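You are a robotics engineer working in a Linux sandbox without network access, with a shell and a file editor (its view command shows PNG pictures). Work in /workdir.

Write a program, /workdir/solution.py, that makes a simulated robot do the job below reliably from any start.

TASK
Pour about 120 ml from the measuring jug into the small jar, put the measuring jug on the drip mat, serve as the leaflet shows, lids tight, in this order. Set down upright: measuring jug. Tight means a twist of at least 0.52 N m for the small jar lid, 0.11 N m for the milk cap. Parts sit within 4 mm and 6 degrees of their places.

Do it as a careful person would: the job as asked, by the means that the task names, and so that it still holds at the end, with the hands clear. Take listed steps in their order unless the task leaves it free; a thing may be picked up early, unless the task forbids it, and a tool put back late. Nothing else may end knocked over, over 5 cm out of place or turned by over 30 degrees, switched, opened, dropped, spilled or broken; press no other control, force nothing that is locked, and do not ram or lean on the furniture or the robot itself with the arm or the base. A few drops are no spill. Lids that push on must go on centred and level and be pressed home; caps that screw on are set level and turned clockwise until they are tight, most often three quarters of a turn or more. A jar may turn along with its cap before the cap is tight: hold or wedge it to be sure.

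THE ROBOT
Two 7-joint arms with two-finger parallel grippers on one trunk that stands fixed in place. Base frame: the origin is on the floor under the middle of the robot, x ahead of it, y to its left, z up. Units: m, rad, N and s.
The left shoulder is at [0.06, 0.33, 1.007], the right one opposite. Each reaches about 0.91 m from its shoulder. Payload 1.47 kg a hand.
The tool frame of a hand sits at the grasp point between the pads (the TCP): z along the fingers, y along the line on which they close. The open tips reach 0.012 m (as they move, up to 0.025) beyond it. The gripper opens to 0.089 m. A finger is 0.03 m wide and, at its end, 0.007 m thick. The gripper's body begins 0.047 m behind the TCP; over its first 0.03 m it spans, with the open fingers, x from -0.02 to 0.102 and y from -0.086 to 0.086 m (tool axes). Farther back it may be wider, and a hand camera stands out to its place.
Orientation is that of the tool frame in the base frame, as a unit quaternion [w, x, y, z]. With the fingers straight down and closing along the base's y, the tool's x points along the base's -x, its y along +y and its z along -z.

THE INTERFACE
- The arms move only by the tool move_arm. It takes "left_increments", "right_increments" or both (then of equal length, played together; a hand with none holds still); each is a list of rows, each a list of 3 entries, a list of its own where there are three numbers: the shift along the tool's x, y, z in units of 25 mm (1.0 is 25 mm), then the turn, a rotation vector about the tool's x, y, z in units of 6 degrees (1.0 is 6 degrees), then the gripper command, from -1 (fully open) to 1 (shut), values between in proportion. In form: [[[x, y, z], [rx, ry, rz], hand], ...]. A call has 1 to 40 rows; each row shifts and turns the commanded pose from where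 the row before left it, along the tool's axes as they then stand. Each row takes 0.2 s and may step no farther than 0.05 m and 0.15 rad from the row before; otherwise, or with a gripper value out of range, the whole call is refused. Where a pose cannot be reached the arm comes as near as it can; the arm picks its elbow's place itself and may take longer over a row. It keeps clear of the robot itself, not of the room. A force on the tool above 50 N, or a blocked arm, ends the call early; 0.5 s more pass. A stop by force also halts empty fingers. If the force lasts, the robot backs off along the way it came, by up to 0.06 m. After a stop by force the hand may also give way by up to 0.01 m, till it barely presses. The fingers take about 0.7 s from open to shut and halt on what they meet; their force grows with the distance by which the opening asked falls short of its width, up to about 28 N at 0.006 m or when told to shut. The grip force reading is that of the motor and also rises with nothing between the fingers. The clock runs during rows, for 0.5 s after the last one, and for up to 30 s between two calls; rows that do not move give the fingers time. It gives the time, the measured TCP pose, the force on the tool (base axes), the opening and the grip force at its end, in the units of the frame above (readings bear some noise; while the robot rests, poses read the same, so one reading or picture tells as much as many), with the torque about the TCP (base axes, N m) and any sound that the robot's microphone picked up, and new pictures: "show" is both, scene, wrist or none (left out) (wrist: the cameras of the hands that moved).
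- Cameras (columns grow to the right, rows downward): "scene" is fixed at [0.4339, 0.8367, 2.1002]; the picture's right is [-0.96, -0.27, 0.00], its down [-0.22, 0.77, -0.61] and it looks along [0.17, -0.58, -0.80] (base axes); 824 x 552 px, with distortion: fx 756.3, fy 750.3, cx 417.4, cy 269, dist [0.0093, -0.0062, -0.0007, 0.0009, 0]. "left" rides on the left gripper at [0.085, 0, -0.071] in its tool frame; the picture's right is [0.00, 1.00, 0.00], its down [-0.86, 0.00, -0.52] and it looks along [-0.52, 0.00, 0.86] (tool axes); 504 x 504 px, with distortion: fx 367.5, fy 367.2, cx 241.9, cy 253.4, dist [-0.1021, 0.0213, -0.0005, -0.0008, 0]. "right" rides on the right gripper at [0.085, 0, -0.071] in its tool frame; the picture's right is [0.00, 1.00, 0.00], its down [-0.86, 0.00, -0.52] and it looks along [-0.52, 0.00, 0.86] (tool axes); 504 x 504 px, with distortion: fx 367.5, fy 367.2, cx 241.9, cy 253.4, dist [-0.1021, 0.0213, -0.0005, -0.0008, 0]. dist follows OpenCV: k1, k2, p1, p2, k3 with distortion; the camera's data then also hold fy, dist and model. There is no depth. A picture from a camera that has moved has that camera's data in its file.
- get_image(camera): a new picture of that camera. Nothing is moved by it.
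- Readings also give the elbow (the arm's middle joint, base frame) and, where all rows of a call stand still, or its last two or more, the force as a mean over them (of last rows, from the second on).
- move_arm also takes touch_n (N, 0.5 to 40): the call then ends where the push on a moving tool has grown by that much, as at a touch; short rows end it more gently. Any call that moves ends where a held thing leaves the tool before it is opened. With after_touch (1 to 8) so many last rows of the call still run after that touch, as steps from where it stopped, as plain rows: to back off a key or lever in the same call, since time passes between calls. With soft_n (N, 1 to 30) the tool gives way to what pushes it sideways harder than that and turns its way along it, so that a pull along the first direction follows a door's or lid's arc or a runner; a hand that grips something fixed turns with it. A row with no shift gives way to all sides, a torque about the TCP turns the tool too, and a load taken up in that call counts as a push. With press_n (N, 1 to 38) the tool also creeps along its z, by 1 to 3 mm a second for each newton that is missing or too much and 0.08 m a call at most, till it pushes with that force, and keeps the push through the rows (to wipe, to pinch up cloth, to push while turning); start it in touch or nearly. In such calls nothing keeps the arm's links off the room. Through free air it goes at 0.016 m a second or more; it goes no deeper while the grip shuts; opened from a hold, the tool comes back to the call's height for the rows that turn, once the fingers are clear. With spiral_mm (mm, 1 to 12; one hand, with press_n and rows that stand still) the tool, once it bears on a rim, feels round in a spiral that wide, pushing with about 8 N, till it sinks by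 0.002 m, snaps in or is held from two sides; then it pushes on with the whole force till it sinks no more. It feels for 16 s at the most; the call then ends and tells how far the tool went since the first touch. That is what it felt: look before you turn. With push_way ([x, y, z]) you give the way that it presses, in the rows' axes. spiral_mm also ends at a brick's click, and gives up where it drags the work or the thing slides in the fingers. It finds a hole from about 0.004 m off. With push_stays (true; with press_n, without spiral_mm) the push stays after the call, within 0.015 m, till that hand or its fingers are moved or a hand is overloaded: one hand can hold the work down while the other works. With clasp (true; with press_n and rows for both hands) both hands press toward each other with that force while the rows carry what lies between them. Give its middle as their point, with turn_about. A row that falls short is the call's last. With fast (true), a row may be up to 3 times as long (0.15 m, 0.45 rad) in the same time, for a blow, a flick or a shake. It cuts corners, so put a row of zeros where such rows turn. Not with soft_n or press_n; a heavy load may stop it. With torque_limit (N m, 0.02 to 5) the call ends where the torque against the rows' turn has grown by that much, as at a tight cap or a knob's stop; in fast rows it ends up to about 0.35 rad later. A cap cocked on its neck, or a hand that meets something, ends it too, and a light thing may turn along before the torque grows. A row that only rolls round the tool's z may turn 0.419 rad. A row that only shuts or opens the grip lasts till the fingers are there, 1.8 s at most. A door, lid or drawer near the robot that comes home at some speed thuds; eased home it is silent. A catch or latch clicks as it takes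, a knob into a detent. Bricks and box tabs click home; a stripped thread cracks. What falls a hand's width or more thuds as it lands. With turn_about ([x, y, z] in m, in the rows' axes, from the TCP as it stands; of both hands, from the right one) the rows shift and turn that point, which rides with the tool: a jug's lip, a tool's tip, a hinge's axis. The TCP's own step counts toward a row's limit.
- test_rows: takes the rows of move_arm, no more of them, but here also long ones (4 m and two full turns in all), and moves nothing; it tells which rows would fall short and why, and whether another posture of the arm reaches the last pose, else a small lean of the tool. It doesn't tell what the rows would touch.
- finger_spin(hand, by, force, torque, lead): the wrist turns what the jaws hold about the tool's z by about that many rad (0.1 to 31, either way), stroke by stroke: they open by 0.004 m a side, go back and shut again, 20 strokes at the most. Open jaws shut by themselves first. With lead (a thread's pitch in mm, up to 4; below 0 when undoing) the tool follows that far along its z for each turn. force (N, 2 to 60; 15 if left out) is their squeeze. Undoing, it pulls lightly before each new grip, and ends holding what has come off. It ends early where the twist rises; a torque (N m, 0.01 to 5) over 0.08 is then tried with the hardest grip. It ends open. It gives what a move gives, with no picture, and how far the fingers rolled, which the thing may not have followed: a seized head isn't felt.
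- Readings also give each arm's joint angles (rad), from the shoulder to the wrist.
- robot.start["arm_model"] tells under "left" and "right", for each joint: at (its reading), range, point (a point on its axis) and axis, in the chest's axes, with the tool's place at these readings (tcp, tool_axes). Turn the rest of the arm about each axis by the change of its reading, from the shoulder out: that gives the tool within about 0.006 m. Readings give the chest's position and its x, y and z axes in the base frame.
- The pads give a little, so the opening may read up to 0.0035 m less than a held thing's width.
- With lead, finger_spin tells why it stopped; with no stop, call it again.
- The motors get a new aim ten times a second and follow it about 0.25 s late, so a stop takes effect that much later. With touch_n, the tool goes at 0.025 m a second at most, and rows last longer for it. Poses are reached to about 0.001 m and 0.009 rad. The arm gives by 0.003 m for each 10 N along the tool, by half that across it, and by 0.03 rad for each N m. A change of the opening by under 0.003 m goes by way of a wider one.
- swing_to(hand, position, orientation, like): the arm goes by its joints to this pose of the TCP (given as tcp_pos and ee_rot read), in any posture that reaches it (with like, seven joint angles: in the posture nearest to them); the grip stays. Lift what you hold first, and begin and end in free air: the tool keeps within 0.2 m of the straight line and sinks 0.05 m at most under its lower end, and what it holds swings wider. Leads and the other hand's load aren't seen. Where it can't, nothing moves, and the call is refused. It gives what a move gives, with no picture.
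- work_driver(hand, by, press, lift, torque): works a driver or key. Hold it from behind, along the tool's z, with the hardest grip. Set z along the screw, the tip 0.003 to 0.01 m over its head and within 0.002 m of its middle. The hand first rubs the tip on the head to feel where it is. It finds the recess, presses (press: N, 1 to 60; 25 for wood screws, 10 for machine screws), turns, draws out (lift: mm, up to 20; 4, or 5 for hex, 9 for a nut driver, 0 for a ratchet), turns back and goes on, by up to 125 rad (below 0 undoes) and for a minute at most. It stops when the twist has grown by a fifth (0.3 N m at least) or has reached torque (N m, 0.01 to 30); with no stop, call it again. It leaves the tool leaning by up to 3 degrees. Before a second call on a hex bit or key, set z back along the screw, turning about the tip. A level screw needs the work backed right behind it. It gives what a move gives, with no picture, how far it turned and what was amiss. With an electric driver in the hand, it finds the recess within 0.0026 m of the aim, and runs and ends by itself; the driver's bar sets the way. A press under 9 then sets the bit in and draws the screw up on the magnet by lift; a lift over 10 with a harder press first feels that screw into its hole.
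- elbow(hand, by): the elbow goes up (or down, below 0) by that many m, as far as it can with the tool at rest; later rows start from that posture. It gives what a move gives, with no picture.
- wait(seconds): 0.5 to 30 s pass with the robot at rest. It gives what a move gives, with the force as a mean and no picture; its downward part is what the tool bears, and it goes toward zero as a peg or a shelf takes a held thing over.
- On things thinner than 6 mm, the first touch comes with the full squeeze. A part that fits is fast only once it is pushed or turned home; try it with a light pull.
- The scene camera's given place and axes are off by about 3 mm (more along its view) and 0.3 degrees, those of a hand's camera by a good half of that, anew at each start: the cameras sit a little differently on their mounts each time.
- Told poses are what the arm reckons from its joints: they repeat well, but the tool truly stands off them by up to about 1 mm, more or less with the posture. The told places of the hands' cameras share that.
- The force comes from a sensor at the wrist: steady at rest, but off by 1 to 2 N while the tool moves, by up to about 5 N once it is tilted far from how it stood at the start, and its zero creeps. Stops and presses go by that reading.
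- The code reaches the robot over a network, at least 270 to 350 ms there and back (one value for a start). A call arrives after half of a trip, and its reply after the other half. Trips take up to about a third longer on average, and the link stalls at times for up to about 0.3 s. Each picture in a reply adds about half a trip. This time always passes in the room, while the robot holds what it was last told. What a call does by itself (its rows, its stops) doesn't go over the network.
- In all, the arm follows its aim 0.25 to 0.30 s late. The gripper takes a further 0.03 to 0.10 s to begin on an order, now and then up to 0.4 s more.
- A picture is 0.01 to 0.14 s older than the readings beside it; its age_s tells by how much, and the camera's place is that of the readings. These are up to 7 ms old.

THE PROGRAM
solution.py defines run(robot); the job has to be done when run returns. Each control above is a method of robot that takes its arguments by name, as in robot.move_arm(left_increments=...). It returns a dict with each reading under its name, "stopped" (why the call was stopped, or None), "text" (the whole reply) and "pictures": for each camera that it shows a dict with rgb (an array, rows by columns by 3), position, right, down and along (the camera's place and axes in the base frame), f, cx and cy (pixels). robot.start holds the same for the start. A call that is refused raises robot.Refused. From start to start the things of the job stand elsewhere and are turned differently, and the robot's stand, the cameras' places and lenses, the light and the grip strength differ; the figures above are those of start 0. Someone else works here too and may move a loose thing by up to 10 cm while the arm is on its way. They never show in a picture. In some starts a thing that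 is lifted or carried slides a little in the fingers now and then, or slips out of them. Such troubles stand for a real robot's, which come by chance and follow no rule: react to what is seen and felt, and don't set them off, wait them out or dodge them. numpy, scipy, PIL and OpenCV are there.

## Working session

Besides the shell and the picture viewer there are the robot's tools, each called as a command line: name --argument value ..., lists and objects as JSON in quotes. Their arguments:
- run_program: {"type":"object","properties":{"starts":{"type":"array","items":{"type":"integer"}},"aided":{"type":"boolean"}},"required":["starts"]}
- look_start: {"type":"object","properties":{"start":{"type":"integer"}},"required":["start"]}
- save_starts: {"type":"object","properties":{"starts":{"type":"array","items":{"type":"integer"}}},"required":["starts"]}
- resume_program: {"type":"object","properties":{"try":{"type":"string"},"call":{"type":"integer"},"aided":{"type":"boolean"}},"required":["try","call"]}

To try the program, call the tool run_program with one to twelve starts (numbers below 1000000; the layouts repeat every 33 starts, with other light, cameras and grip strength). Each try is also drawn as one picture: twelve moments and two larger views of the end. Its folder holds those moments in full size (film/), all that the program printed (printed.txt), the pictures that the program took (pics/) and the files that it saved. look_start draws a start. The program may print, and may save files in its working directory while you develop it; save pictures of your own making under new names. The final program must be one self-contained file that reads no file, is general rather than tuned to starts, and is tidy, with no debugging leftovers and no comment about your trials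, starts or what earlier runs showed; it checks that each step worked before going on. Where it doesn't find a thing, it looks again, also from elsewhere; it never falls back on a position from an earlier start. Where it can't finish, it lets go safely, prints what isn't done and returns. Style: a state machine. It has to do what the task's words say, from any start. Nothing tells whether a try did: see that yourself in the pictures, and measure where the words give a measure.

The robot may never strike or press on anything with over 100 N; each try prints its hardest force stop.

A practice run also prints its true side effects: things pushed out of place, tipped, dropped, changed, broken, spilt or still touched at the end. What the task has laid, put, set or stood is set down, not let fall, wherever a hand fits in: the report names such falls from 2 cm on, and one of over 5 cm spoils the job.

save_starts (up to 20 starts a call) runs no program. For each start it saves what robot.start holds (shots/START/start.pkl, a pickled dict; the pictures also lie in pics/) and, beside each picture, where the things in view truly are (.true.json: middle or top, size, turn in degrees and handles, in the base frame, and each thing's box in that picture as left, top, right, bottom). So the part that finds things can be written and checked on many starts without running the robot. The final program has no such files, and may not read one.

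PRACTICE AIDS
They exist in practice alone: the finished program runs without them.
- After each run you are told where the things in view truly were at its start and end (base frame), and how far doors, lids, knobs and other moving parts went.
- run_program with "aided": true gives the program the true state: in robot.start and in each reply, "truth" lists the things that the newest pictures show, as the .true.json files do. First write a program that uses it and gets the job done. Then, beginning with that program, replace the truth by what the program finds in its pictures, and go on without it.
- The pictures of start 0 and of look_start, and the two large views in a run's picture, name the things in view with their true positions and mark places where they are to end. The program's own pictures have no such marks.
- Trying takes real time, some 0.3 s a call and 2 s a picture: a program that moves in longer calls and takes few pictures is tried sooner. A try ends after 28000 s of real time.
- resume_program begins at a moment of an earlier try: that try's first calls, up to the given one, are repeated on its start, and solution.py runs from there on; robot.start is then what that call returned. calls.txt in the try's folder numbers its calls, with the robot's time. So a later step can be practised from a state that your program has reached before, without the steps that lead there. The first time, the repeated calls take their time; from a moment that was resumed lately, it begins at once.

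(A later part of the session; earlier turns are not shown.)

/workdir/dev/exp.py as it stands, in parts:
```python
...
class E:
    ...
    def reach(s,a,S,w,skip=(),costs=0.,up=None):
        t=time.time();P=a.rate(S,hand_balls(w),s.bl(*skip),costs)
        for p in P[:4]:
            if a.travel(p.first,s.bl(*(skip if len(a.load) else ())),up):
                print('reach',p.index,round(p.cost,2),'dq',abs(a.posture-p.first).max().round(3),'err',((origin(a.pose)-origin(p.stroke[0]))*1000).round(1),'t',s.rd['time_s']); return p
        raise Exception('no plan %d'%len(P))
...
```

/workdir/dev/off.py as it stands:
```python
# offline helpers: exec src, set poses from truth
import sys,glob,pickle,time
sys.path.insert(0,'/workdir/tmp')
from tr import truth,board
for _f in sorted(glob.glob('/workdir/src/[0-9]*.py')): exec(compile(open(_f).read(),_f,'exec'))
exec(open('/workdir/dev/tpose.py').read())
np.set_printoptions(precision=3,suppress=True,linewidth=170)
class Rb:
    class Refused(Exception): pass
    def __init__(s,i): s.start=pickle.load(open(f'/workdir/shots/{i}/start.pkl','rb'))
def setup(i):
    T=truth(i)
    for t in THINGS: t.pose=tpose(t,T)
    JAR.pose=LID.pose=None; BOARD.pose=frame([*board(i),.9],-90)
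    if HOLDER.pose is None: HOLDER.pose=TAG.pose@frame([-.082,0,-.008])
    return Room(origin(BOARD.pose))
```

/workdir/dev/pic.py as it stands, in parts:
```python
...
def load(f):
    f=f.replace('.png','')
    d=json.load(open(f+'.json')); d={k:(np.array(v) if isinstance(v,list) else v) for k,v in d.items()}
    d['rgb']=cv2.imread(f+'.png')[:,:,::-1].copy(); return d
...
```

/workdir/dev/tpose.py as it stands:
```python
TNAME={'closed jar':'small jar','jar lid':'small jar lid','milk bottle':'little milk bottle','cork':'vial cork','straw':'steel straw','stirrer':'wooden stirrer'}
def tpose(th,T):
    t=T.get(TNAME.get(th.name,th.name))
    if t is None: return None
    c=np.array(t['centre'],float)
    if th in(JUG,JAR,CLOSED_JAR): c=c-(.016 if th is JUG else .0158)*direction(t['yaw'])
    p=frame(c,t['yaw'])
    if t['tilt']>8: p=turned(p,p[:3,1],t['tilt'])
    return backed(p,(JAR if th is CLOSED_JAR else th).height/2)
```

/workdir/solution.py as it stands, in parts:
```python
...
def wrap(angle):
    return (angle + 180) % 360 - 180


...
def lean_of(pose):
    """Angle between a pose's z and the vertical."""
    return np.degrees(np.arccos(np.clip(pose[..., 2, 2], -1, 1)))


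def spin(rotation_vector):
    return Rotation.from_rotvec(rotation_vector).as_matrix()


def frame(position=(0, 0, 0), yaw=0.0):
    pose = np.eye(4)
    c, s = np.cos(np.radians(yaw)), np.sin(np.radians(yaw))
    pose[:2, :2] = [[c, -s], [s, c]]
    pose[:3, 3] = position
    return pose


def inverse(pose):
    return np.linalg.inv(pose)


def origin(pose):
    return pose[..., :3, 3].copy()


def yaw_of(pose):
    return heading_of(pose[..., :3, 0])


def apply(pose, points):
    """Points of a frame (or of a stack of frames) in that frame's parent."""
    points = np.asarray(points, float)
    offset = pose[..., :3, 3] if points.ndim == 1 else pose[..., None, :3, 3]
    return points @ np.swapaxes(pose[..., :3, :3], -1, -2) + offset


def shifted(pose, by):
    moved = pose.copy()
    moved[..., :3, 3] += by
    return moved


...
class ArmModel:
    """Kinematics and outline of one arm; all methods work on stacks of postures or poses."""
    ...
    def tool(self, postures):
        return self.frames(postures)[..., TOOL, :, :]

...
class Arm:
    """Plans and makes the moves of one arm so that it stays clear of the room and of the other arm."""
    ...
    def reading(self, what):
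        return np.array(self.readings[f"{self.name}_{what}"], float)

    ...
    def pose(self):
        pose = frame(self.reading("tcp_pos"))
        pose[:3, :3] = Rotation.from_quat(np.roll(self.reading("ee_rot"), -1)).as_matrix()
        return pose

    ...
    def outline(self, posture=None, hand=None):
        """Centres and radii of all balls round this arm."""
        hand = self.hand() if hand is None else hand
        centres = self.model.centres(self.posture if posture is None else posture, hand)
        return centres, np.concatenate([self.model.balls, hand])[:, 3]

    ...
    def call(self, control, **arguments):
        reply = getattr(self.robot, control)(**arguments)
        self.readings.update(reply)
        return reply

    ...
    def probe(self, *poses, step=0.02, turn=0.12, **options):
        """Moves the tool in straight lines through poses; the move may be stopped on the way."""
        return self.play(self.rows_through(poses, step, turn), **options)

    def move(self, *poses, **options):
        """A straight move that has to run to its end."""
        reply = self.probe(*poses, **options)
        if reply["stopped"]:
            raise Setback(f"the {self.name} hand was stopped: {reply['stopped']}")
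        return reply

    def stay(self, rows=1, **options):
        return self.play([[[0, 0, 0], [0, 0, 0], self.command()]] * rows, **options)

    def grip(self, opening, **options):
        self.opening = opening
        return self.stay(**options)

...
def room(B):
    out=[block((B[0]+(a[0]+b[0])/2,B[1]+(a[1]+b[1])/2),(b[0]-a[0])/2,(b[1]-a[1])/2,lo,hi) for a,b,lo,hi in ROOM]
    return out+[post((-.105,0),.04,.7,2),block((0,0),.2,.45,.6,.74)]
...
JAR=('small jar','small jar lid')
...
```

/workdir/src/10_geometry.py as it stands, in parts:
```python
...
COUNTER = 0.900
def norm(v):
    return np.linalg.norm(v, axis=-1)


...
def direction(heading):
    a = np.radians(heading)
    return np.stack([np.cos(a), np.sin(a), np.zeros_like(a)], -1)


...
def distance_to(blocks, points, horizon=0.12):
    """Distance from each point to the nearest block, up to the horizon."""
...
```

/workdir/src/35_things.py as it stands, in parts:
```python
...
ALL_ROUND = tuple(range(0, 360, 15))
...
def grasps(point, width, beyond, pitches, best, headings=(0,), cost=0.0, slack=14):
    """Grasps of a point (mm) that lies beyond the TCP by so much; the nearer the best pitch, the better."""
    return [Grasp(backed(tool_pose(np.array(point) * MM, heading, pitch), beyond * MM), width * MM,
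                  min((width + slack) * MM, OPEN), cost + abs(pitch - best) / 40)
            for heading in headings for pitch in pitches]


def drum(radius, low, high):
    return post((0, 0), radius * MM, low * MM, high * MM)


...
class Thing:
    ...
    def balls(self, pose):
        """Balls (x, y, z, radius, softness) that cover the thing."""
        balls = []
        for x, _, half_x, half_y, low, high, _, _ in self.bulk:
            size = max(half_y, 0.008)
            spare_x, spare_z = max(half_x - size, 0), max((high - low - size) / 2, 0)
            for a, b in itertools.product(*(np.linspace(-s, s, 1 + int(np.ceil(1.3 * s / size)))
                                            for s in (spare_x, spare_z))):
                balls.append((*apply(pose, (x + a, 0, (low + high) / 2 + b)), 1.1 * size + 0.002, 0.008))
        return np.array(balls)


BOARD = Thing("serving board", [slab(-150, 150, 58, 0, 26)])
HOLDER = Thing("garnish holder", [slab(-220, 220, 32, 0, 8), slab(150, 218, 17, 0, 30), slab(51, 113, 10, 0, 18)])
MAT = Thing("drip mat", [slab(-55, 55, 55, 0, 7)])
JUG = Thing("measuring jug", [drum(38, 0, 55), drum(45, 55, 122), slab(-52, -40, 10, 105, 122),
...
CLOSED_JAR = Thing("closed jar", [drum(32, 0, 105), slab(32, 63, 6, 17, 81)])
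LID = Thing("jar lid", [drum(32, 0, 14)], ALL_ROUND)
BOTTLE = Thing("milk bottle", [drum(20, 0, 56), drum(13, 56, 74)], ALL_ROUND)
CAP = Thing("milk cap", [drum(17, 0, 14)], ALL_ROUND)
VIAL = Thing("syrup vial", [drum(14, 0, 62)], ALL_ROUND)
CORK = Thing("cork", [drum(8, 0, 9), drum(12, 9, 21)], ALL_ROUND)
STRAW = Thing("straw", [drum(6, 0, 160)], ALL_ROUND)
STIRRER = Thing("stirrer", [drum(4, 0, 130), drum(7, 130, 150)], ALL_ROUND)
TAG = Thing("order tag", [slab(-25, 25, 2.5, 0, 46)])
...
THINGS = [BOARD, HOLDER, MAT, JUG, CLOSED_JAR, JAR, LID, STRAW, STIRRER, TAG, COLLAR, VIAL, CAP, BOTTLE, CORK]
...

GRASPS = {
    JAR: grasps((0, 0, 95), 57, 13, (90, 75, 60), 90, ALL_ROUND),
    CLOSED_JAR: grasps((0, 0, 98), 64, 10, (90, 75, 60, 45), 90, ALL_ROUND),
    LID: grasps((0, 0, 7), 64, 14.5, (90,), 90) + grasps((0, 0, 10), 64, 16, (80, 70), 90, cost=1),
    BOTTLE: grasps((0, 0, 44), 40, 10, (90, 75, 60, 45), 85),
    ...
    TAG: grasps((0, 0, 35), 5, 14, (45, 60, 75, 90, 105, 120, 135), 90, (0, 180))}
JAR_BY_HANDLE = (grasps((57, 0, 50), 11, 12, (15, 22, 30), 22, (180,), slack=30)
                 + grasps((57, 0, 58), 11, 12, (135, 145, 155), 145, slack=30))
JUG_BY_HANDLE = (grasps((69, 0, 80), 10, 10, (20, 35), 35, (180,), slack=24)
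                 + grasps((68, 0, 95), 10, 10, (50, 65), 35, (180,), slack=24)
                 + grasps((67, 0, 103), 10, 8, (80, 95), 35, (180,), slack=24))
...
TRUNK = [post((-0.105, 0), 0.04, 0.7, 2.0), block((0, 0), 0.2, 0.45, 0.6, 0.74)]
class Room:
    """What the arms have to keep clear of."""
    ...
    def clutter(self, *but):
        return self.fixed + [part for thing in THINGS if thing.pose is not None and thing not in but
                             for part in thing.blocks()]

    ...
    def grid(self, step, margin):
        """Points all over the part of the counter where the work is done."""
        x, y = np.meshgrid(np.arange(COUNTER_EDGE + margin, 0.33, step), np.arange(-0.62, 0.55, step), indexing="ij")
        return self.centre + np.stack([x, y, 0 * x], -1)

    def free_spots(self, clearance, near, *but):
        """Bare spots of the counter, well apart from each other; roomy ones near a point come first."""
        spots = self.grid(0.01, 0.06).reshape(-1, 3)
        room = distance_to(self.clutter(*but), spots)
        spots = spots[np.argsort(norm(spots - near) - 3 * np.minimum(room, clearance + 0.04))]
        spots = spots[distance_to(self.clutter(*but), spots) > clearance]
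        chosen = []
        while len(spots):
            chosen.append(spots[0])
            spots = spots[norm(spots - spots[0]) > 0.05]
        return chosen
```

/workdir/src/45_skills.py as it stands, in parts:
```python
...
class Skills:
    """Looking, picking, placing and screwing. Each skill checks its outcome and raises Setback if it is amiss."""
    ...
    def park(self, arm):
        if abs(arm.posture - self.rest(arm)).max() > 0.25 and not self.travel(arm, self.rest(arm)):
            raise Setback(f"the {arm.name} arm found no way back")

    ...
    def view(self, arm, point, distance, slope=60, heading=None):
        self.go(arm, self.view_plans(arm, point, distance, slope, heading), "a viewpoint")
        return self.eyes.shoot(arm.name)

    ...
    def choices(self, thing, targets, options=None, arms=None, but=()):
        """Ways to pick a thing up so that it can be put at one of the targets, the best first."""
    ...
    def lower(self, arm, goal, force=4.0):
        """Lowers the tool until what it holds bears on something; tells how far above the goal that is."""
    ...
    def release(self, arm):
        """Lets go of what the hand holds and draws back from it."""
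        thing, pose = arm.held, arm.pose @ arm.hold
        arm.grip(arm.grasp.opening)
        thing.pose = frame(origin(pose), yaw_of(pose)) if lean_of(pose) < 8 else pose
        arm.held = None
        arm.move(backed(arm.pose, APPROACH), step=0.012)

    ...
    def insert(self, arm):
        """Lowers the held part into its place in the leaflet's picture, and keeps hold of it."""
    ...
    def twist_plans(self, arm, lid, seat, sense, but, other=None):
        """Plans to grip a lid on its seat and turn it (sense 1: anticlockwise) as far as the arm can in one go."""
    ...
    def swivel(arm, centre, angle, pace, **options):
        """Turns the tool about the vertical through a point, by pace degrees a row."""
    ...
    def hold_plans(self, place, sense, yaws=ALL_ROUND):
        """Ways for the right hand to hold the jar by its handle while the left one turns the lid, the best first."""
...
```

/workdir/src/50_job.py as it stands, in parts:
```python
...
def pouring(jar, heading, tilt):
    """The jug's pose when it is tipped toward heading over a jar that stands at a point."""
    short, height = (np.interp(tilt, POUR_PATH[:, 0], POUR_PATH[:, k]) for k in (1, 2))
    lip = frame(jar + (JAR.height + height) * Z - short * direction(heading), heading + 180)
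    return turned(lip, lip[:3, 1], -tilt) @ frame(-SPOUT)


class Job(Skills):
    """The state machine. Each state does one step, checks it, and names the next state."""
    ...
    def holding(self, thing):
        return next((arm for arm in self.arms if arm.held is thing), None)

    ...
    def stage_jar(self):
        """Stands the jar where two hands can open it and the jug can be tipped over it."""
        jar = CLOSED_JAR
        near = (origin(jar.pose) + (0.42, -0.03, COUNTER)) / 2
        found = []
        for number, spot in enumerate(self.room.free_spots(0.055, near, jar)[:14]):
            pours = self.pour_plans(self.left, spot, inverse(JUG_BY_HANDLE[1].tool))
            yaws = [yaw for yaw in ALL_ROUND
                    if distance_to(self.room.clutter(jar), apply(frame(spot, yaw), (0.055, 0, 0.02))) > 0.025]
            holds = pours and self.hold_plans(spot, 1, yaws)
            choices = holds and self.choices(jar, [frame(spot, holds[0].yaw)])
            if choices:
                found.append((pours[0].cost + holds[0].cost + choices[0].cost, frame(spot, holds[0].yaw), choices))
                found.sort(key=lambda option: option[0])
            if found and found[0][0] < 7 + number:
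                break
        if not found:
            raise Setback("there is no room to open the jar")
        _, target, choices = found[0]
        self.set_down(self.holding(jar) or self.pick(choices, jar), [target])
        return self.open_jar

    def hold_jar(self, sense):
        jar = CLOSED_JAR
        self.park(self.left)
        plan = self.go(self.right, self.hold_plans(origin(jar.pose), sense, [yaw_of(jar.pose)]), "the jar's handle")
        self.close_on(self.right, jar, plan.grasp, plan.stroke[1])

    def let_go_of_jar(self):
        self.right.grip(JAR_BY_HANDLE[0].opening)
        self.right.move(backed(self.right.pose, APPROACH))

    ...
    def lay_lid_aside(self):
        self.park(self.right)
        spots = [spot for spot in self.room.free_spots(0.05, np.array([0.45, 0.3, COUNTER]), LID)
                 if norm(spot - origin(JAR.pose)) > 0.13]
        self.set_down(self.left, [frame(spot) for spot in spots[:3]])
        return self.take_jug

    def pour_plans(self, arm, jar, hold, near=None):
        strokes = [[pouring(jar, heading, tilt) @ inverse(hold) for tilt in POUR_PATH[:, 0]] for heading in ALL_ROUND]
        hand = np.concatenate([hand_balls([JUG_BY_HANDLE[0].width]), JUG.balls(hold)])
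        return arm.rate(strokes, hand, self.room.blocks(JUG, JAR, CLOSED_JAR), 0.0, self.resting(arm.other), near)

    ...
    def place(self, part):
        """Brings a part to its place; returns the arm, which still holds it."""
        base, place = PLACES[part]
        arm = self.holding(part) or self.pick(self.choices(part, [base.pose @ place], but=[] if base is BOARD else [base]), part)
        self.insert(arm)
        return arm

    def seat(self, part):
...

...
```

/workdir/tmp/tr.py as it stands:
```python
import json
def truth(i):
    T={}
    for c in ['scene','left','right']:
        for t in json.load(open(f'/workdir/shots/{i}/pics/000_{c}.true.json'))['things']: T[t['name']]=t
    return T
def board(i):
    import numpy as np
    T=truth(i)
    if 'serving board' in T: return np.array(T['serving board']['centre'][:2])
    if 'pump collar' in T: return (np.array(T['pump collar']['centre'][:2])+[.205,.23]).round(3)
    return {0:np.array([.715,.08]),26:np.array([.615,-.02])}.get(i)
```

```bash
cd /workdir && cat > dev/log.py <<'E'

import os,json,time,traceback
np.set_printoptions(precision=4,suppress=True,linewidth=170)
def startno(): return int(os.getcwd().split('start')[-1].split('_')[0])
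_LOG=open('log.txt','w',buffering=1); _T0=time.time()
def log(*a): print(*a,file=_LOG)
def _call(self,control,**k):
    r=getattr(self.robot,control)(**k); self.readings.update(r); h=self.name
    st=[f.name for f in traceback.extract_stack()[:-1] if f.name not in('play','probe','stay','run','<module>','main','_w')][-3:]
    n=len(k.get(h+'_increments',[]))
    ex={a:b for a,b in r.items() if not a.startswith(('left','right','chest','time_s','stop','text','pictures','truth','scene','arm_model'))}
    log(f"{r['time_s']:.1f} {h[0]} {'/'.join(st)} n{n}",*[f'{a}={b}' for a,b in k.items() if a in('touch_n','press_n','torque_limit','spiral_mm')],*[str(r[h+'_'+a]).replace(' ','') for a in('tcp_pos','force','moment','width')],f"y{yaw_of(self.pose):.1f}",(r['stopped'] or '')[:90],ex or '')
    return r
Arm.call=_call
E
cat > dev/teyes.py <<'E'

class Eyes:
    def __init__(s,robot,arms): s.robot=robot; s.T={t['name']:t for t in robot.start['truth']}; s.n=0
    def shoot(s,name):
        r=s.robot.get_image(camera=name); s.T.update({t['name']:t for t in r['truth']}); s.new={t['name'] for t in r['truth']}
        s.n+=1; json.dump(r['truth'],open(f'truth{s.n:03d}.json','w')); log('PIC',s.n,name); return r['pictures'][name]
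    def say(s,*th):
        for t in th:
            n=TNAME.get(t.name,t.name); d=s.T.get(n); log('   TRUE',n,d and (d['centre'],d['yaw'],d['tilt']),'' if n in s.new else 'OLD',{k:v for k,v in (d or {}).items() if k not in('name','centre','size','yaw','tilt','foot_top_z','box','handles')} or '')
    def track(s,thing,pics,pose):
        s.say(thing); p=tpose(thing,s.T)
        if p is None or TNAME.get(thing.name,thing.name) not in s.new: return pose
        if abs(p[2,3]-pose[2,3])<.001: p[2,3]=pose[2,3]
        return frame(origin(p),yaw_of(pose)) if len(thing.turns)>1 else p
    def in_hand(s,arm,pic):
        s.say(arm.held); log('   belief',apply(arm.pose@arm.hold,Z*arm.held.height/2)); return arm.hold
E
cat > dev/exp2.py <<'E'

BS={15:(.615,.13),10:(.615,.18),32:(.615,.18),25:(.615,.23),9:(.665,.03)}
class Exp(Job):
    def survey(s):
        for t in THINGS: t.pose=tpose(t,s.eyes.T)
        JAR.pose=LID.pose=None; BOARD.pose=frame([*BS[startno()%33],.9],-90)
        if HOLDER.pose is None: HOLDER.pose=TAG.pose@frame([-.082,0,-.008])
        s.room=Room(origin(BOARD.pose))
        s.park(s.right)
        for arm,V in((s.left,[(.15,.05),(-.14,0),(-.15,.27)]),(s.right,[(.14,-.1),(-.15,-.12),(-.14,-.37)])):
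            for v in V: s.view(arm,s.room.centre+[*v,0],.36,55)
            s.park(arm)
        return s.stage_jar if startno()%33==10 else s.small
    def unscrew(s,a,plan,seat):
        c=origin(seat); a.grip(plan.grasp.opening); s.eyes.shoot('left')
        for k in range(5):
            a.move(plan.stroke[1],step=.008); a.grip(0); done=0
            if k==0:
                for d in(2,2,2,2,4,4,8): s.swivel(a,c,d,2,press_n=6); done+=d
            s.swivel(a,c,plan.sweep-done,8,press_n=4); s.eyes.shoot('right'); s.eyes.say(JAR,LID)
            r=a.probe(shifted(a.pose,.005*Z),step=.001,touch_n=4); s.right.stay(2)
            if not r['stopped'] and abs(a.reading('force')[2])<1.5: break
            a.grip(plan.grasp.opening); s.swivel(a,c,-plan.sweep,8)
    def pour(s):
        a=s.holding(JUG); c=origin(JAR.pose); P=s.pour_plans(a,c,a.hold); plan=s.go(a,P,'pour'); h=ALL_ROUND[plan.index]; log('heading',h,'jar',c,'hold',a.hold.round(4).tolist())
        s.eyes.shoot(a.name); s.eyes.say(JUG,JAR)
        rest=s.resting; s.resting=lambda arm:tuple(np.concatenate(x) for x in zip(a.outline(plan.first),a.outline(plan.last),a.outline((plan.first+plan.last)/2)))
        s.view(a.other,c+Z*.07,.22,40); s.resting=rest
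        to=lambda t:pouring(c,h,t)@inverse(a.hold)
        a.move(to(30),to(45),turn=.07)
        for t in (55,60,64,67,70,72,74,76,78,80):
            a.move(to(t),turn=.02); log('TILT',t,lean_of(a.pose@a.hold)); s.eyes.shoot(a.other.name); s.eyes.say(JUG,JAR)
            for i in range(2): a.call('wait',seconds=1.0)
            s.eyes.shoot(a.other.name)
            if t in(64,72,80): s.eyes.shoot(a.name)
        a.move(to(70),to(55),to(30),to(0),turn=.09); a.call('wait',seconds=1.0); s.eyes.shoot(a.name); s.eyes.shoot(a.other.name)
        return s.put_jug_on_mat
    def screw(s,lid,press,limit):
        a=s.place(lid); s.release(a); base,pl=PLACES[lid]; s.eyes.shoot(a.name); s.eyes.say(lid,base); seat=base.pose@pl; c=origin(seat)
        plan=s.go(a,s.twist_plans(a,lid,seat,-1,[base]),'lid')
        for k in range(6):
            a.move(plan.stroke[1],step=.008); a.grip(0)
            for j in range(4):
                r=s.swivel(a,c,plan.sweep/4,8,press_n=press,torque_limit=limit,push_stays=True)
                if r['stopped'] or a.reading('moment')[2]>limit: return a,c,plan
            s.eyes.shoot(a.name); s.eyes.say(lid,base)
            if (k+1)*-plan.sweep>700: break
            a.grip(plan.grasp.opening); s.swivel(a,c,-plan.sweep,8)
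        return a,c,plan
    def fit_lid(s):
        a,c,plan=s.screw(LID,12,.12); s.eyes.shoot(a.name); s.eyes.say(JAR,LID)
        a.grip(.08); a.move(shifted(a.pose,Z*.04)); CLOSED_JAR.pose=tpose(CLOSED_JAR,s.eyes.T); JAR.pose=LID.pose=None
        H=s.hold_plans(origin(CLOSED_JAR.pose),-1); d=wrap(H[0].yaw-yaw_of(CLOSED_JAR.pose)); seat=CLOSED_JAR.pose@PLACES[LID][1]
        plan=s.go(a,s.twist_plans(a,LID,seat,np.sign(d),[CLOSED_JAR]),'lid'); a.move(plan.stroke[1],step=.008); a.grip(0); s.swivel(a,c,d,8); a.grip(.08); a.move(shifted(a.pose,Z*.04))
        s.eyes.shoot(a.name); s.eyes.say(JAR,LID); CLOSED_JAR.pose=tpose(CLOSED_JAR,s.eyes.T)
        s.hold_jar(-1)
        plan=s.go(a,s.twist_plans(a,LID,seat,-1,[CLOSED_JAR]),'lid'); a.move(plan.stroke[1],step=.008); a.grip(0)
        for i in range(25):
            s.swivel(a,c,-3,3,press_n=5,push_stays=True)
            if a.reading('moment')[2]>.85: break
        s.right.stay(2); s.eyes.shoot('right'); s.eyes.say(JAR,LID,BOARD); a.grip(.08); a.move(shifted(a.pose,Z*.04)); s.let_go_of_jar()
    def small(s):
        s.seat(BOTTLE)
        a,c,plan=s.screw(CAP,12,.08)
        for f in(12,12,18,18,24,24,30,30,30): s.swivel(a,c,-6,1.5,press_n=f,push_stays=True); s.eyes.shoot(a.name); s.eyes.say(CAP,BOTTLE)
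        a.grip(.05); a.move(shifted(a.pose,Z*.05))
        return s.small2
    def small2(s):
        s.seat(VIAL)
        a=s.place(CORK); s.release(a); s.eyes.shoot(a.name); s.eyes.say(CORK,VIAL); a.grip(0)
        top=shifted(a.pose,[0,0,.912+.053+.021+.0243-a.pose[2,3]]); a.move(shifted(top,Z*.01))
        s.lower(a,top)
        for f in(8,12,16,20,25,30,36): a.stay(5,press_n=f,push_stays=True)
        a.move(shifted(a.pose,Z*.06)); s.eyes.shoot(a.name); s.eyes.say(CORK,VIAL)
        return s.small3
    def small3(s):
        s.seat(STRAW); return s.small4
    def small4(s):
        s.seat(STIRRER); return s.small5
    def small5(s):
        s.seat(TAG)
RETRIES=1
def run(robot): Exp(robot).run(); log('real',time.time()-_T0)
E
cat src/[0-9]*.py dev/log.py dev/tpose.py dev/teyes.py dev/exp2.py > solution.py
cat > dev/mock.py <<'E'
# kinematic stand-in for the robot (no contacts): catches exceptions and planning failures offline
import sys,pickle,os,numpy as np
sys.path.insert(0,'/workdir/tmp'); from tr import truth
n=int(sys.argv[1]); os.makedirs(f'/workdir/tmp/mock_start{n}',exist_ok=True); os.chdir(f'/workdir/tmp/mock_start{n}')
G={}; exec(compile(open('/workdir/solution.py').read(),'/workdir/solution.py','exec'),G); globals().update({k:v for k,v in G.items() if k[0]!='_'})
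class Mock:
    class Refused(Exception): pass
    def __init__(s):
        s.start=pickle.load(open(f'/workdir/shots/{n%33}/start.pkl','rb')); s.start['truth']=list(truth(n%33).values()); s.r={k:v for k,v in s.start.items() if k not in('truth',)}
        s.m={h:ArmModel(s.start['arm_model'][h],1.0071*Z) for h in('left','right')}
    def set(s,h,q):
        assert np.isfinite(q).all(),'lost'
        p=s.m[h].tool(q); s.r.update({h+'_joint angles':q,h+'_tcp_pos':origin(p).round(4).tolist(),h+'_ee_rot':np.roll(Rotation.from_matrix(p[:3,:3]).as_quat(),1)}); return dict(s.r)
    def swing_to(s,hand,position,orientation,like): s.r['time_s']+=1.5+abs(np.array(like)-s.r[hand+'_joint angles']).max(); return s.set(hand,np.array(like))
    def wait(s,seconds): return dict(s.r)
    def get_image(s,camera): return {'pictures':s.start['pictures'],'truth':[]}
    def move_arm(s,turn_about=(0,0,0),**k):
        h='left' if 'left_increments' in k else 'right'; q=np.array(s.r[h+'_joint angles']); p=s.m[h].tool(q)@frame(turn_about); P=[]
        for d,w,g in k[h+'_increments']:
            m=frame(np.array(d)*.025); m[:3,:3]=spin(np.radians(w)*6); p=p@m; P.append(p@frame(-np.array(turn_about)))
        s.r[h+'_width']=(1-g)/2*.089; s.r['time_s']+=.85+.2*len(P)
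        return s.set(h,s.m[h].track(q[None],np.array([P]))[0,-1])
def sq(self,arm,thing,grasp): arm.grip(grasp.width)
Skills.squeeze=sq; Skills.check_grip=lambda s,a:0
G['run'](Mock())
E
time python3 dev/mock.py 10; tail -2 tmp/mock_start10/log.txt; time python3 dev/mock.py 15; tail -2 tmp/mock_start15/log.txt
```

```text
stage_jar: there is no room to open the jar
stage_jar: there is no room to open the jar
29.0 r park/travel/travel n0 [0.2,-0.62,1.2203] [0.0,0.0,0.0] [0.0,0.0,0.0] 0.0888 y-50.0  
real 2.1807727813720703
   TRUE order tag ([0.498, 0.073, 0.931], -91.0, 0) OLD 
real 10.406501054763794
real	0m2.753s
user	0m2.561s
sys	0m0.223s

real	0m10.764s
user	0m9.138s
sys	0m1.589s
```

```bash
cd /workdir && cat > tmp/t.py <<'E'
exec(open('dev/off.py').read())
class Eyes:
    def __init__(s,*a): pass
room=setup(10); J=Job(Rb(10)); J.room=room
near=(origin(CLOSED_JAR.pose) + (0.42, -0.03, COUNTER)) / 2
for sp in room.free_spots(.055,near,CLOSED_JAR)[:8]:
    out=[]
    for g in JUG_BY_HANDLE:
        P=J.pour_plans(J.left,sp,inverse(g.tool)); out.append(P and (ALL_ROUND[P[0].index],round(float(P[0].cost),1)))
    print(sp,out)
print(pouring(np.array([.4,0,.9]),0,0),pouring(np.array([.4,0,.9]),0,70),JUG.balls(np.eye(4)))
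E
python3 tmp/t.py
```

```text
[ 0.44 -0.26  0.9 ] [[], [], [], [], [], []]
[ 0.39 -0.23  0.9 ] [[], [], [], [], [], []]
[ 0.49 -0.28  0.9 ] [[], [], [], [], [], []]
[ 0.38 -0.15  0.9 ] [[], [], [], (210, 1.6), (45, 2.3), (60, 4.2)]
[ 0.39 -0.28  0.9 ] [[], [], [], [], [], []]
[ 0.54 -0.29  0.9 ] [[], [], [], [], [], []]
[ 0.45 -0.31  0.9 ] [[], [], [], [], [], []]
[ 0.5  -0.33  0.9 ] [[], [], [], [], [], []]
[[-1.    -0.     0.     0.304]
 [ 0.    -1.     0.     0.   ]
 [ 0.     0.     1.     0.94 ]
 [ 0.     0.     0.     1.   ]] [[-0.342 -0.     0.94   0.257]
 [ 0.    -1.    -0.     0.   ]
 [ 0.94   0.     0.342  1.024]
 [ 0.     0.     0.     1.   ]] [[ 0.     0.     0.019  0.044  0.008]
 [ 0.     0.     0.036  0.044  0.008]
 [ 0.     0.     0.077  0.052  0.008]
 [ 0.     0.     0.1    0.052  0.008]
 [-0.046  0.     0.11   0.013  0.008]
 [-0.046  0.     0.117  0.013  0.008]
 [ 0.05   0.     0.037  0.011  0.008]
 [ 0.05   0.     0.048  0.011  0.008]
 [ 0.05   0.     0.059  0.011  0.008]
 [ 0.05   0.     0.07   0.011  0.008]
 [ 0.05   0.     0.081  0.011  0.008]
 [ 0.05   0.     0.092  0.011  0.008]
 [ 0.05   0.     0.103  0.011  0.008]
 [ 0.05   0.     0.114  0.011  0.008]
 [ 0.059  0.     0.037  0.011  0.008]
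 [ 0.059  0.     0.048  0.011  0.008]
 [ 0.059  0.     0.059  0.011  0.008]
 [ 0.059  0.     0.07   0.011  0.008]
 [ 0.059  0.     0.081  0.011  0.008]
 [ 0.059  0.     0.092  0.011  0.008]
 [ 0.059  0.     0.103  0.011  0.008]
 [ 0.059  0.     0.114  0.011  0.008]
 [ 0.067  0.     0.037  0.011  0.008]
 [ 0.067  0.     0.048  0.011  0.008]
 [ 0.067  0.     0.059  0.011  0.008]
 [ 0.067  0.     0.07   0.011  0.008]
 [ 0.067  0.     0.081  0.011  0.008]
 [ 0.067  0.     0.092  0.011  0.008]
 [ 0.067  0.     0.103  0.011  0.008]
 [ 0.067  0.     0.114  0.011  0.008]]
```

```bash
cd /workdir && python3 - <<'E'
p='/workdir/src/35_things.py'; s=open(p).read()
a=s.index("        balls = []\n        for x, _, half_x"); b=s.index("BOARD = Thing")
s=s[:a]+'''        balls = []
        for x, _, half_x, half_y, low, high, _, rounding in self.bulk:
            size = np.clip(half_y, 0.01, min(0.02, max(high - low, 0.01)))
            if rounding > size:
                plan = (rounding - size) * direction(np.arange(0, 360, 45))
            else:
                plan = np.outer(x + spaced(half_x - size, 2 * size), X)
            for point, z in itertools.product(plan, (low + high) / 2 + spaced((high - low - size) / 2, 1.5 * size)):
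                balls.append((*apply(pose, point + z * Z), 1.15 * size + 0.002, 0.008))
        return np.array(balls)


'''+s[b:]
s=s.replace('''def drum(radius''','''def spaced(reach, step):
    """Even steps from -reach to reach."""
    return np.linspace(-reach, reach, 1 + int(np.ceil(2 * reach / step - 1e-9))) if reach > 0 else np.zeros(1)


def drum(radius''')
open(p,'w').write(s)
E
cat > tmp/t.py <<'E'
exec(open('dev/off.py').read())
class Eyes:
    def __init__(s,*a): pass
room=setup(10); J=Job(Rb(10)); J.room=room
for t in THINGS: t.pose=None
room.fixed=TRUNK
for x in(.35,.45,.55,.65):
  for y in (.3,.1,0,-.1,-.2):
    out=[]
    for g in JUG_BY_HANDLE:
        P=J.pour_plans(J.left,np.array([x,y,.9]),inverse(g.tool)); out.append((len(P),ALL_ROUND[P[0].index],round(float(P[0].cost),1)) if P else '-')
    print(x,y,round(np.hypot(x-.06,y-.33),2),*out)
E
python3 tmp/t.py
```

```text
0.35 0.3 0.29 (15, 300, 0.7) (18, 300, 0.7) (21, 270, 0.6) (23, 255, 0.6) (22, 240, 0.6) (21, 225, 0.6)
0.35 0.1 0.37 (7, 240, 0.7) (12, 240, 0.6) (18, 225, 0.6) (21, 225, 0.6) (21, 210, 0.6) (23, 210, 0.6)
0.35 0 0.44 (7, 240, 0.7) (9, 225, 0.6) (14, 240, 0.6) (13, 225, 0.6) (19, 195, 0.6) (19, 195, 0.6)
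0.35 -0.1 0.52 (7, 240, 0.7) (6, 225, 0.6) (4, 225, 0.6) (4, 225, 0.6) (7, 60, 1.6) (9, 165, 0.8)
0.35 -0.2 0.6 - - - (1, 210, 1.4) - -
0.45 0.3 0.39 (11, 285, 0.7) (14, 285, 0.7) (17, 270, 0.7) (20, 255, 0.6) (23, 240, 0.6) (23, 240, 0.6)
0.45 0.1 0.45 (9, 270, 0.7) (12, 240, 0.7) (12, 255, 0.6) (13, 255, 0.6) (16, 240, 0.6) (19, 240, 0.6)
0.45 0 0.51 (9, 255, 0.7) (7, 255, 0.6) (7, 240, 0.6) (7, 240, 0.6) (9, 240, 0.6) (17, 225, 0.6)
0.45 -0.1 0.58 (3, 240, 0.9) (2, 225, 1.0) (2, 225, 0.9) (3, 225, 0.8) (4, 225, 0.7) (6, 225, 0.7)
0.45 -0.2 0.66 - - - - - -
0.55 0.3 0.49 (10, 300, 0.7) (12, 285, 0.7) (8, 285, 0.7) (9, 285, 0.6) (12, 270, 0.6) (17, 270, 0.6)
0.55 0.1 0.54 (10, 270, 0.7) (7, 270, 0.7) (5, 255, 0.7) (6, 255, 0.6) (7, 255, 0.6) (10, 255, 0.6)
0.55 0 0.59 (3, 240, 1.4) (2, 240, 1.1) (2, 240, 1.0) (2, 240, 0.8) (3, 240, 0.7) (6, 240, 0.7)
0.55 -0.1 0.65 - - - - - -
0.55 -0.2 0.72 - - - - - -
0.65 0.3 0.59 (2, 285, 1.4) (2, 270, 1.4) (2, 270, 1.2) (2, 270, 0.9) (3, 270, 0.8) (6, 270, 0.7)
0.65 0.1 0.63 - - - - (1, 255, 2.0) (2, 255, 0.9)
0.65 0 0.68 - - - - - -
0.65 -0.1 0.73 - - - - - -
0.65 -0.2 0.79 - - - - - -
```

```bash
cd /workdir && python3 - <<'E'
p='/workdir/src/35_things.py'; s=open(p).read()
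a=s.index("    def free_spots")
s=s[:a]+'''    def free_spots(self, clearance, near, within, *but):
        """Bare spots of the counter within reach of some points, well apart; roomy ones near a point come first."""
        spots = self.grid(0.01, 0.055).reshape(-1, 3)
        for point, reach in within:
            spots = spots[norm(spots[:, :2] - point[:2]) < reach]
        room = np.minimum(distance_to(self.clutter(*but), spots, 0.2) - clearance, 0.04)
        order = np.argsort(norm(spots - near) - 4 * room)
        spots = spots[order[room[order] > 0]]
        chosen = []
        while len(spots):
            chosen.append(spots[0])
            spots = spots[norm(spots - spots[0]) > 0.045]
        return chosen

'''
open(p,'w').write(s)
p='/workdir/src/50_job.py'; s=open(p).read()
s=s.replace('''        near = (origin(jar.pose) + (0.42, -0.03, COUNTER)) / 2
''','''        within = [(self.left.model.shoulder, 0.575), (self.right.model.shoulder, 0.86)]
''').replace("free_spots(0.055, near, jar)","free_spots(0.048, origin(jar.pose), within, jar)")
s=s.replace("np.array([0.45, 0.3, COUNTER]), LID)","np.array([0.45, 0.3, COUNTER]), [(self.left.model.shoulder, 0.62)], LID)")
open(p,'w').write(s)
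E
cat > tmp/t.py <<'E'
exec(open('dev/off.py').read())
class Eyes:
    def __init__(s,*a): pass
for i in range(int(sys.argv[1]),33,2):
    room=setup(i); J=Job(Rb(i)); J.room=room; jar=CLOSED_JAR; t=time.time()
    for a in J.arms: a.readings[a.name+'_joint angles']=J.rest(a)
    S=room.free_spots(.048,origin(jar.pose),[(J.left.model.shoulder, 0.575), (J.right.model.shoulder, 0.86)],jar); out=[]
    for k,spot in enumerate(S[:10]):
        pours = J.pour_plans(J.left, spot, inverse(JUG_BY_HANDLE[1].tool))
        yaws = [yaw for yaw in ALL_ROUND if distance_to(room.clutter(jar), apply(frame(spot, yaw), (0.055, 0, 0.02))) > 0.025]
        holds = pours and J.hold_plans(spot, 1, yaws)
        ch = holds and J.choices(jar, [frame(spot, holds[0].yaw)])
        out.append((spot-room.centre)[:2].round(2).tolist()+[round(float(x[0].cost),1) for x in(pours,holds,ch) if x]+([holds[0].yaw,ch[0].arm.name[0]] if ch else []))
        if ch and pours[0].cost+holds[0].cost+ch[0].cost<7+k: break
    print(i,len(S),*out,round(time.time()-t))
E
export OMP_NUM_THREADS=1; python3 tmp/t.py 0 > tmp/o0 & python3 tmp/t.py 1 > tmp/o1; wait; cat tmp/o0 tmp/o1 | sort -n | tr -d ' ' | sed 's/^\([0-9]*\)/\1 /'
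```

```text
05 [-0.24,0.01,0.7,2.4,1.2,180,'r']2
112 [-0.21,-0.34,0.9,2.1][-0.16,-0.31,1.1,2.2][-0.13,-0.27,1.4,2.3][-0.24,-0.3,1.6,2.1][-0.24,-0.13,0.8,2.3][-0.13,-0.22,3.3,3.1][-0.24,-0.08,0.8,2.2][-0.24,-0.03,0.8,2.1][-0.2,-0.16,0.8,2.6][-0.23,0.02,0.9,2.2]11
217 [-0.24,-0.14,3.1,2.9,1.1,150,'r'][-0.24,0.02,0.8,2.0,1.0,180,'r']4
34 [-0.24,-0.15,0.8,2.9,2.2,180,'r']1
412 [-0.24,-0.05,0.8,2.1,2.7,180,'r']1
510 [-0.24,-0.15,0.8,3.2,1.8,165,'r']3
64 [-0.24,-0.29,3.0,2.4,0.9,135,'r']2
78 [-0.24,0.03,0.8,2.1,1.6,195,'r']2
86 [-0.24,-0.14,0.8,2.9,2.0,180,'r']2
99 [-0.24,-0.14,2.5,2.9,1.0,150,'r']3
1010 [-0.24,-0.33][-0.2,-0.3,3.5,2.1,2.0,150,'r']1
1111 [-0.22,-0.34][-0.19,-0.3][-0.24,-0.29,1.9,2.1,1.7,150,'r']3
1212 [-0.24,-0.1,0.8,2.3,1.8,165,'r']1
1312 [-0.19,-0.34,0.9,2.1,2.0,150,'r']2
143 [-0.24,-0.14,0.8,2.9,1.1,180,'r']2
155 [-0.24,-0.1,1.0,2.1,1.1,180,'r']2
1612 [-0.24,-0.14,2.5,2.9][-0.24,0.04,0.7,2.0][-0.23,0.09,0.8,2.1][-0.04,0.22,1.1,10.5][-0.24,0.31,0.7,2.2][-0.12,0.35,0.8,2.5][-0.17,0.35,0.8,2.4][-0.24,0.26,0.8,2.7][-0.04,0.27,0.9,3.0][-0.22,0.36,0.8,2.3]9
1720 [-0.15,-0.45,1.4,2.2,2.3,165,'r']1
1814 [-0.24,-0.05,0.8,2.1,1.2,165,'r']2
199 [-0.19,-0.34,1.4,2.1,2.4,150,'r']1
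2010 [-0.11,-0.26,2.1,2.4,2.0,150,'r']2
217 [-0.24,-0.34,1.6,2.4,1.5,135,'r']2
229 [-0.24,-0.33][-0.2,-0.3,3.5,2.1,2.0,150,'r']2
235 [-0.24,-0.34][-0.2,-0.3][-0.24,-0.15,0.7,3.2,2.1,195,'r']2
249 [-0.24,-0.17,0.9,3.2,1.2,180,'r']1
2511 [-0.24,-0.38,1.0,2.2,1.5,135,'r']2
2618 [-0.24,-0.03,0.9,2.1,1.1,165,'r']2
278 [-0.24,-0.13,0.8,2.3,1.3,165,'r']2
287 [-0.24,-0.15,0.9,3.3,1.3,165,'r']5
2913 [-0.24,-0.14][-0.24,0.02,0.7,2.0,1.2,180,'r']2
308 [-0.24,-0.29][-0.24,-0.14,0.7,3.1,4.7,180,'r'][-0.24,-0.09,0.7,2.6,4.9,195,'r']2
3110 [-0.24,-0.34][-0.21,-0.3][-0.24,-0.14,0.7,3.0,1.3,195,'r']2
327 [-0.24,-0.33][-0.2,-0.3][-0.24,-0.14,1.2,2.3,2.0,180,'r']1
```

```bash
cd /workdir && python3 - <<'E'
p='/workdir/src/35_things.py'; s=open(p).read()
s=s.replace('''    CLOSED_JAR: grasps((0, 0, 98), 64, 10, (90, 75, 60, 45), 90, ALL_ROUND),
''','''    CLOSED_JAR: (grasps((0, 0, 98), 64, 10, (90, 75, 60), 90, ALL_ROUND)
                 + grasps((0, 0, 66), 64, 6, (35, 22), 90, range(-45, 46, 15))),
''')
open(p,'w').write(s)
E
sed -i 's/for i in range(int(sys.argv\[1\]),33,2):/for i in map(int,sys.argv[1:]):/' tmp/t.py; python3 tmp/t.py 1 16 30 4 19
cat src/[0-9]*.py dev/log.py dev/tpose.py dev/teyes.py dev/exp2.py > solution.py; time python3 dev/mock.py 10; tail -2 tmp/mock_start10/log.txt
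```

```text
1 12 [-0.21, -0.34, 0.9, 2.1] [-0.16, -0.31, 1.1, 2.2] [-0.13, -0.27, 1.4, 2.3] [-0.24, -0.3, 1.6, 2.1] [-0.24, -0.13, 0.8, 2.3] [-0.13, -0.22, 3.3, 3.1] [-0.24, -0.08, 0.8, 2.2] [-0.24, -0.03, 0.8, 2.1] [-0.2, -0.16, 0.8, 2.6] [-0.23, 0.02, 0.9, 2.2] 10
16 12 [-0.24, -0.14, 2.5, 2.9] [-0.24, 0.04, 0.7, 2.0] [-0.23, 0.09, 0.8, 2.1] [-0.04, 0.22, 1.1, 10.5] [-0.24, 0.31, 0.7, 2.2] [-0.12, 0.35, 0.8, 2.5] [-0.17, 0.35, 0.8, 2.4] [-0.24, 0.26, 0.8, 2.7] [-0.04, 0.27, 0.9, 3.0] [-0.22, 0.36, 0.8, 2.3] 8
30 8 [-0.24, -0.29] [-0.24, -0.14, 0.7, 3.1] [-0.24, -0.09, 0.7, 2.6] [-0.24, -0.04, 0.8, 2.1] [-0.24, 0.01, 0.8, 2.4] [-0.24, 0.06, 0.8, 2.2] [-0.24, 0.11, 0.8, 2.1] [-0.24, 0.26, 0.7, 2.2] 6
4 12 [-0.24, -0.05, 0.8, 2.1, 2.7, 180, 'r'] 1
19 9 [-0.19, -0.34, 1.4, 2.1, 2.4, 150, 'r'] 1
pour: the left arm found no way to a viewpoint
pour: the right arm found no way to pour
   TRUE small jar ([0.511, -0.285, 0.951], 177.0, 0) OLD 
real 5.172734498977661
real	0m5.464s
user	0m4.744s
sys	0m0.911s
```

```bash
cd /workdir && python3 - <<'E'
p='/workdir/src/35_things.py'; s=open(p).read()
a=s.index("GRASPS = {"); b=s.index("JAR_BY_HANDLE =")
s=s[:a]+'''STEEP = (90, 75, 105, 60, 120)
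GRASPS = {
    JAR: grasps((0, 0, 95), 57, 13, (90, 75, 60), 90, ALL_ROUND),
    CLOSED_JAR: grasps((0, 0, 98), 64, 10, STEEP, 90, ALL_ROUND),
    LID: grasps((0, 0, 7), 64, 14.5, (90,), 90) + grasps((0, 0, 10), 64, 16, (80, 100, 70, 110), 90, cost=1),
    BOTTLE: grasps((0, 0, 44), 40, 10, STEEP + (45, 130), 85),
    CAP: grasps((0, 0, 7), 34, 19, (90,), 90) + grasps((0, 0, 10), 34, 21, (80, 100, 70, 110), 90, cost=1),
    VIAL: grasps((0, 0, 40), 28, 14, STEEP + (45, 130), 85),
    CORK: grasps((0, 0, 15), 24, 20, STEEP, 90),
    STRAW: grasps((0, 0, 145), 12, 6, STEEP + (45, 135, 30), 80),
    STIRRER: grasps((0, 0, 140), 14, 8, STEEP + (45, 135, 30), 80),
    TAG: grasps((0, 0, 35), 5, 14, STEEP + (45, 135), 90, (0, 180))}
'''+s[b:]
open(p,'w').write(s)
E
python3 tmp/t.py 1 16 30 4 19
sed -i 's/startno()%33==10/startno()%33==25/' dev/exp2.py
cat src/[0-9]*.py dev/log.py dev/tpose.py dev/teyes.py dev/exp2.py > solution.py; time python3 dev/mock.py 25; grep -e heading tmp/mock_start25/log.txt;  tail -2 tmp/mock_start25/log.txt
```

```text
1 12 [-0.21, -0.34, 0.9, 2.1] [-0.16, -0.31, 1.1, 2.2] [-0.13, -0.27, 1.4, 2.3] [-0.24, -0.3, 1.6, 2.1] [-0.24, -0.13, 0.8, 2.3] [-0.13, -0.22, 3.3, 3.1] [-0.24, -0.08, 0.8, 2.2] [-0.24, -0.03, 0.8, 2.1] [-0.2, -0.16, 0.8, 2.6] [-0.23, 0.02, 0.9, 2.2] 10
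16 12 [-0.24, -0.14, 2.5, 2.9, 5.1, 150, 'r'] [-0.24, 0.04, 0.7, 2.0, 5.2, 180, 'r'] 3
30 8 [-0.24, -0.29] [-0.24, -0.14, 0.7, 3.1, 3.7, 180, 'r'] 1
4 12 [-0.24, -0.05, 0.8, 2.1, 2.5, 180, 'r'] 1
19 9 [-0.19, -0.34, 1.4, 2.1, 2.0, 150, 'r'] 1
fit_lid: no hand can get at the jar lid
fit_lid: no hand can get at the jar lid
heading 225 jar [ 0.3749 -0.1501  0.896 ] hold [[-0.5736, 0.0, 0.8192, -0.026], [-0.0, 1.0, -0.0, 0.0], [-0.8192, -0.0, -0.5736, 0.1125], [0.0, 0.0, 0.0, 1.0]]
   TRUE small jar ([0.392, -0.19, 0.951], -108.0, 0) OLD 
real 8.071223020553589
real	0m8.401s
user	0m7.129s
sys	0m1.469s
```

run_program --starts '[25,15]' --aided true

```text
start 25: the program ran to its end; ended at 116 s after 64 calls; force stops 1, the hardest at 50 N; side effects: sy collar2 on the floor; sy collar2 was pushed out of place; cb jar is still touched; cb jar/cap is still touched; picture: runs/008_start25/film.png
truly, at the start (base frame, m): measuring jug middle [0.78, 0.071, 0.961], turned 102.0 degrees; small jar middle [0.392, -0.19, 0.951], turned -108.0 degrees; drip mat middle [0.59, 0.005, 0.903], turned -90.0 degrees; little milk bottle middle [0.532, 0.61, 0.937], turned 165.0 degrees; syrup vial middle [0.368, 0.346, 0.931], turned -179.0 degrees; steel straw middle [0.48, 0.106, 0.988], turned -90.0 degrees; wooden stirrer middle [0.48, 0.066, 0.983], turned -90.0 degrees; order tag middle [0.48, 0.188, 0.931], turned -90.0 degrees; small jar lid middle [0.397, -0.175, 0.998], turned -108.0 degrees; milk cap middle [0.56, 0.513, 0.907], turned -27.0 degrees; vial cork middle [0.475, 0.445, 0.918], turned -157.0 degrees; pump collar middle [0.41, 0.0, 0.909], turned -84.0 degrees; waffle heat dial middle [0.632, -0.119, 0.964], turned to 0.0 degrees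 (shut 0.0, open 210.0); garnish holder middle [0.48, 0.27, 0.915], turned -90.0 degrees
truly, at the end (base frame, m): measuring jug middle [0.78, 0.071, 0.961], turned 102.0 degrees; small jar middle [0.348, 0.132, 0.943], turned 150.0 degrees; drip mat middle [0.59, 0.005, 0.903], turned -90.0 degrees; little milk bottle middle [0.532, 0.61, 0.937], turned 165.0 degrees; syrup vial middle [0.368, 0.346, 0.931], turned -179.0 degrees; steel straw middle [0.48, 0.106, 0.988], turned -90.0 degrees; wooden stirrer middle [0.48, 0.066, 0.983], turned -90.0 degrees; order tag middle [0.48, 0.188, 0.931], turned -90.0 degrees; small jar lid middle [0.381, 0.167, 0.932], turned 150.0 degrees; milk cap middle [0.56, 0.513, 0.907], turned -27.0 degrees; vial cork middle [0.475, 0.445, 0.918], turned -157.0 degrees; garnish holder middle [0.48, 0.27, 0.915], turned -90.0 degrees; serving board middle [0.615, 0.23, 0.913], turned -90.0 degrees; waffle heat dial middle [0.632, -0.119, 0.964], turned to 0.0 degrees (shut 0.0, open 210.0)
truly, parts that move: waffle heat dial turns from 0 (shut) to 210 (open) degrees: 0 at the start, 0 to 0 on the way, 0 at the end; blender speed dial turns from 0 (shut) to 120 (open) degrees: 0 at the start, 0 to 0 on the way, 0 at the end; pulse key slides from 0 (shut) to 2 (open) mm: -0 at the start, -0 to -0 on the way, -0 at the end; frothing disc turns from 0 (shut) to 360 (open) degrees: 0 at the start, 0 to 0 on the way, 0 at the end; waffle iron lid turns from 0 (shut) to 86 (open) degrees: -0 at the start, -0 to -0 on the way, -0 at the end; top counter unit drawer slides from 0 (shut) to 475 (open) mm: 0 at the start, 0 to 0 on the way, 0 at the end; second counter unit drawer slides from 0 (shut) to 475 (open) mm: 0 at the start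, 0 to 0 on the way, 0 at the end
lay_lid_aside: the left arm was stopped on its way: stopped (left hand): the held thing left the tool; the commanded pose is now the measured one
lay_lid_aside: the left hand was stopped: stopped in row 4 (left hand): the force on the tool passed its limit at 50 N (the readings are from after the stop); the commanded pose is now the measured one

start 15: the program ran to its end; ended at 329 s after 188 calls; force stops 0; side effects: none; picture: runs/008_start15/film.png
truly, at the start (base frame, m): measuring jug middle [0.817, 0.146, 0.961], turned -55.0 degrees; small jar middle [0.446, -0.304, 0.951], turned 119.0 degrees; drip mat middle [0.569, -0.139, 0.903], turned 179.0 degrees; little milk bottle middle [0.409, 0.326, 0.937], turned 118.0 degrees; syrup vial middle [0.408, 0.199, 0.931], turned -154.0 degrees; steel straw middle [0.497, -0.009, 0.988], turned -91.0 degrees; wooden stirrer middle [0.496, -0.049, 0.983], turned -91.0 degrees; order tag middle [0.498, 0.073, 0.931], turned -91.0 degrees; small jar lid middle [0.454, -0.317, 0.998], turned 119.0 degrees; milk cap middle [0.43, -0.028, 0.907], turned 9.0 degrees; vial cork middle [0.397, 0.112, 0.91], turned -26.0 degrees; pump collar middle [0.41, -0.1, 0.909], turned -84.0 degrees; waffle heat dial middle [0.632, -0.219, 0.964], turned to 0.0 degrees (shut 0.0, open 210.0); garnish holder middle [0.499, 0.155, 0.915], turned -91.0 degrees
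truly, at the end (base frame, m): measuring jug middle [0.817, 0.146, 0.961], turned -55.0 degrees; drip mat middle [0.569, -0.139, 0.903], turned 179.0 degrees; little milk bottle middle [0.632, 0.121, 0.949], turned 55.0 degrees; syrup vial middle [0.634, 0.06, 0.943], turned -180.0 degrees; steel straw middle [0.647, 0.004, 0.984], turned -135.0 degrees; wooden stirrer middle [0.594, 0.004, 0.979], turned -91.0 degrees; order tag middle [0.575, 0.086, 0.937], turned -91.0 degrees; milk cap middle [0.632, 0.121, 0.982], turned 145.0 degrees; vial cork middle [0.634, 0.06, 0.975], turned -44.0 degrees; serving board middle [0.615, 0.126, 0.913], turned -91.0 degrees; garnish holder middle [0.499, 0.155, 0.915], turned -91.0 degrees; pump collar middle [0.41, -0.1, 0.909], turned -84.0 degrees; leaflet middle [0.971, 0.18, 1.045], turned -91.0 degrees; blender speed dial middle [0.75, 0.471, 1.066], turned to 0.0 degrees (shut 0.0, open 120.0)
truly, parts that move: waffle heat dial turns from 0 (shut) to 210 (open) degrees: 0 at the start, 0 to 0 on the way, 0 at the end; blender speed dial turns from 0 (shut) to 120 (open) degrees: 0 at the start, 0 to 0 on the way, 0 at the end; pulse key slides from 0 (shut) to 2 (open) mm: -0 at the start, -0 to -0 on the way, -0 at the end; frothing disc turns from 0 (shut) to 360 (open) degrees: 0 at the start, 0 to 0 on the way, 0 at the end; waffle iron lid turns from 0 (shut) to 86 (open) degrees: -0 at the start, -0 to -0 on the way, -0 at the end; top counter unit drawer slides from 0 (shut) to 475 (open) mm: 0 at the start, 0 to 0 on the way, 0 at the end; blender hood turns from 0 (shut) to 98 (open) degrees: -0 at the start, -0 to -0 on the way, -0 at the end; right counter cupboard door turns from 0 (shut) to 108 (open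) degrees: 0 at the start, 0 to 0 on the way, 0 at the end
```

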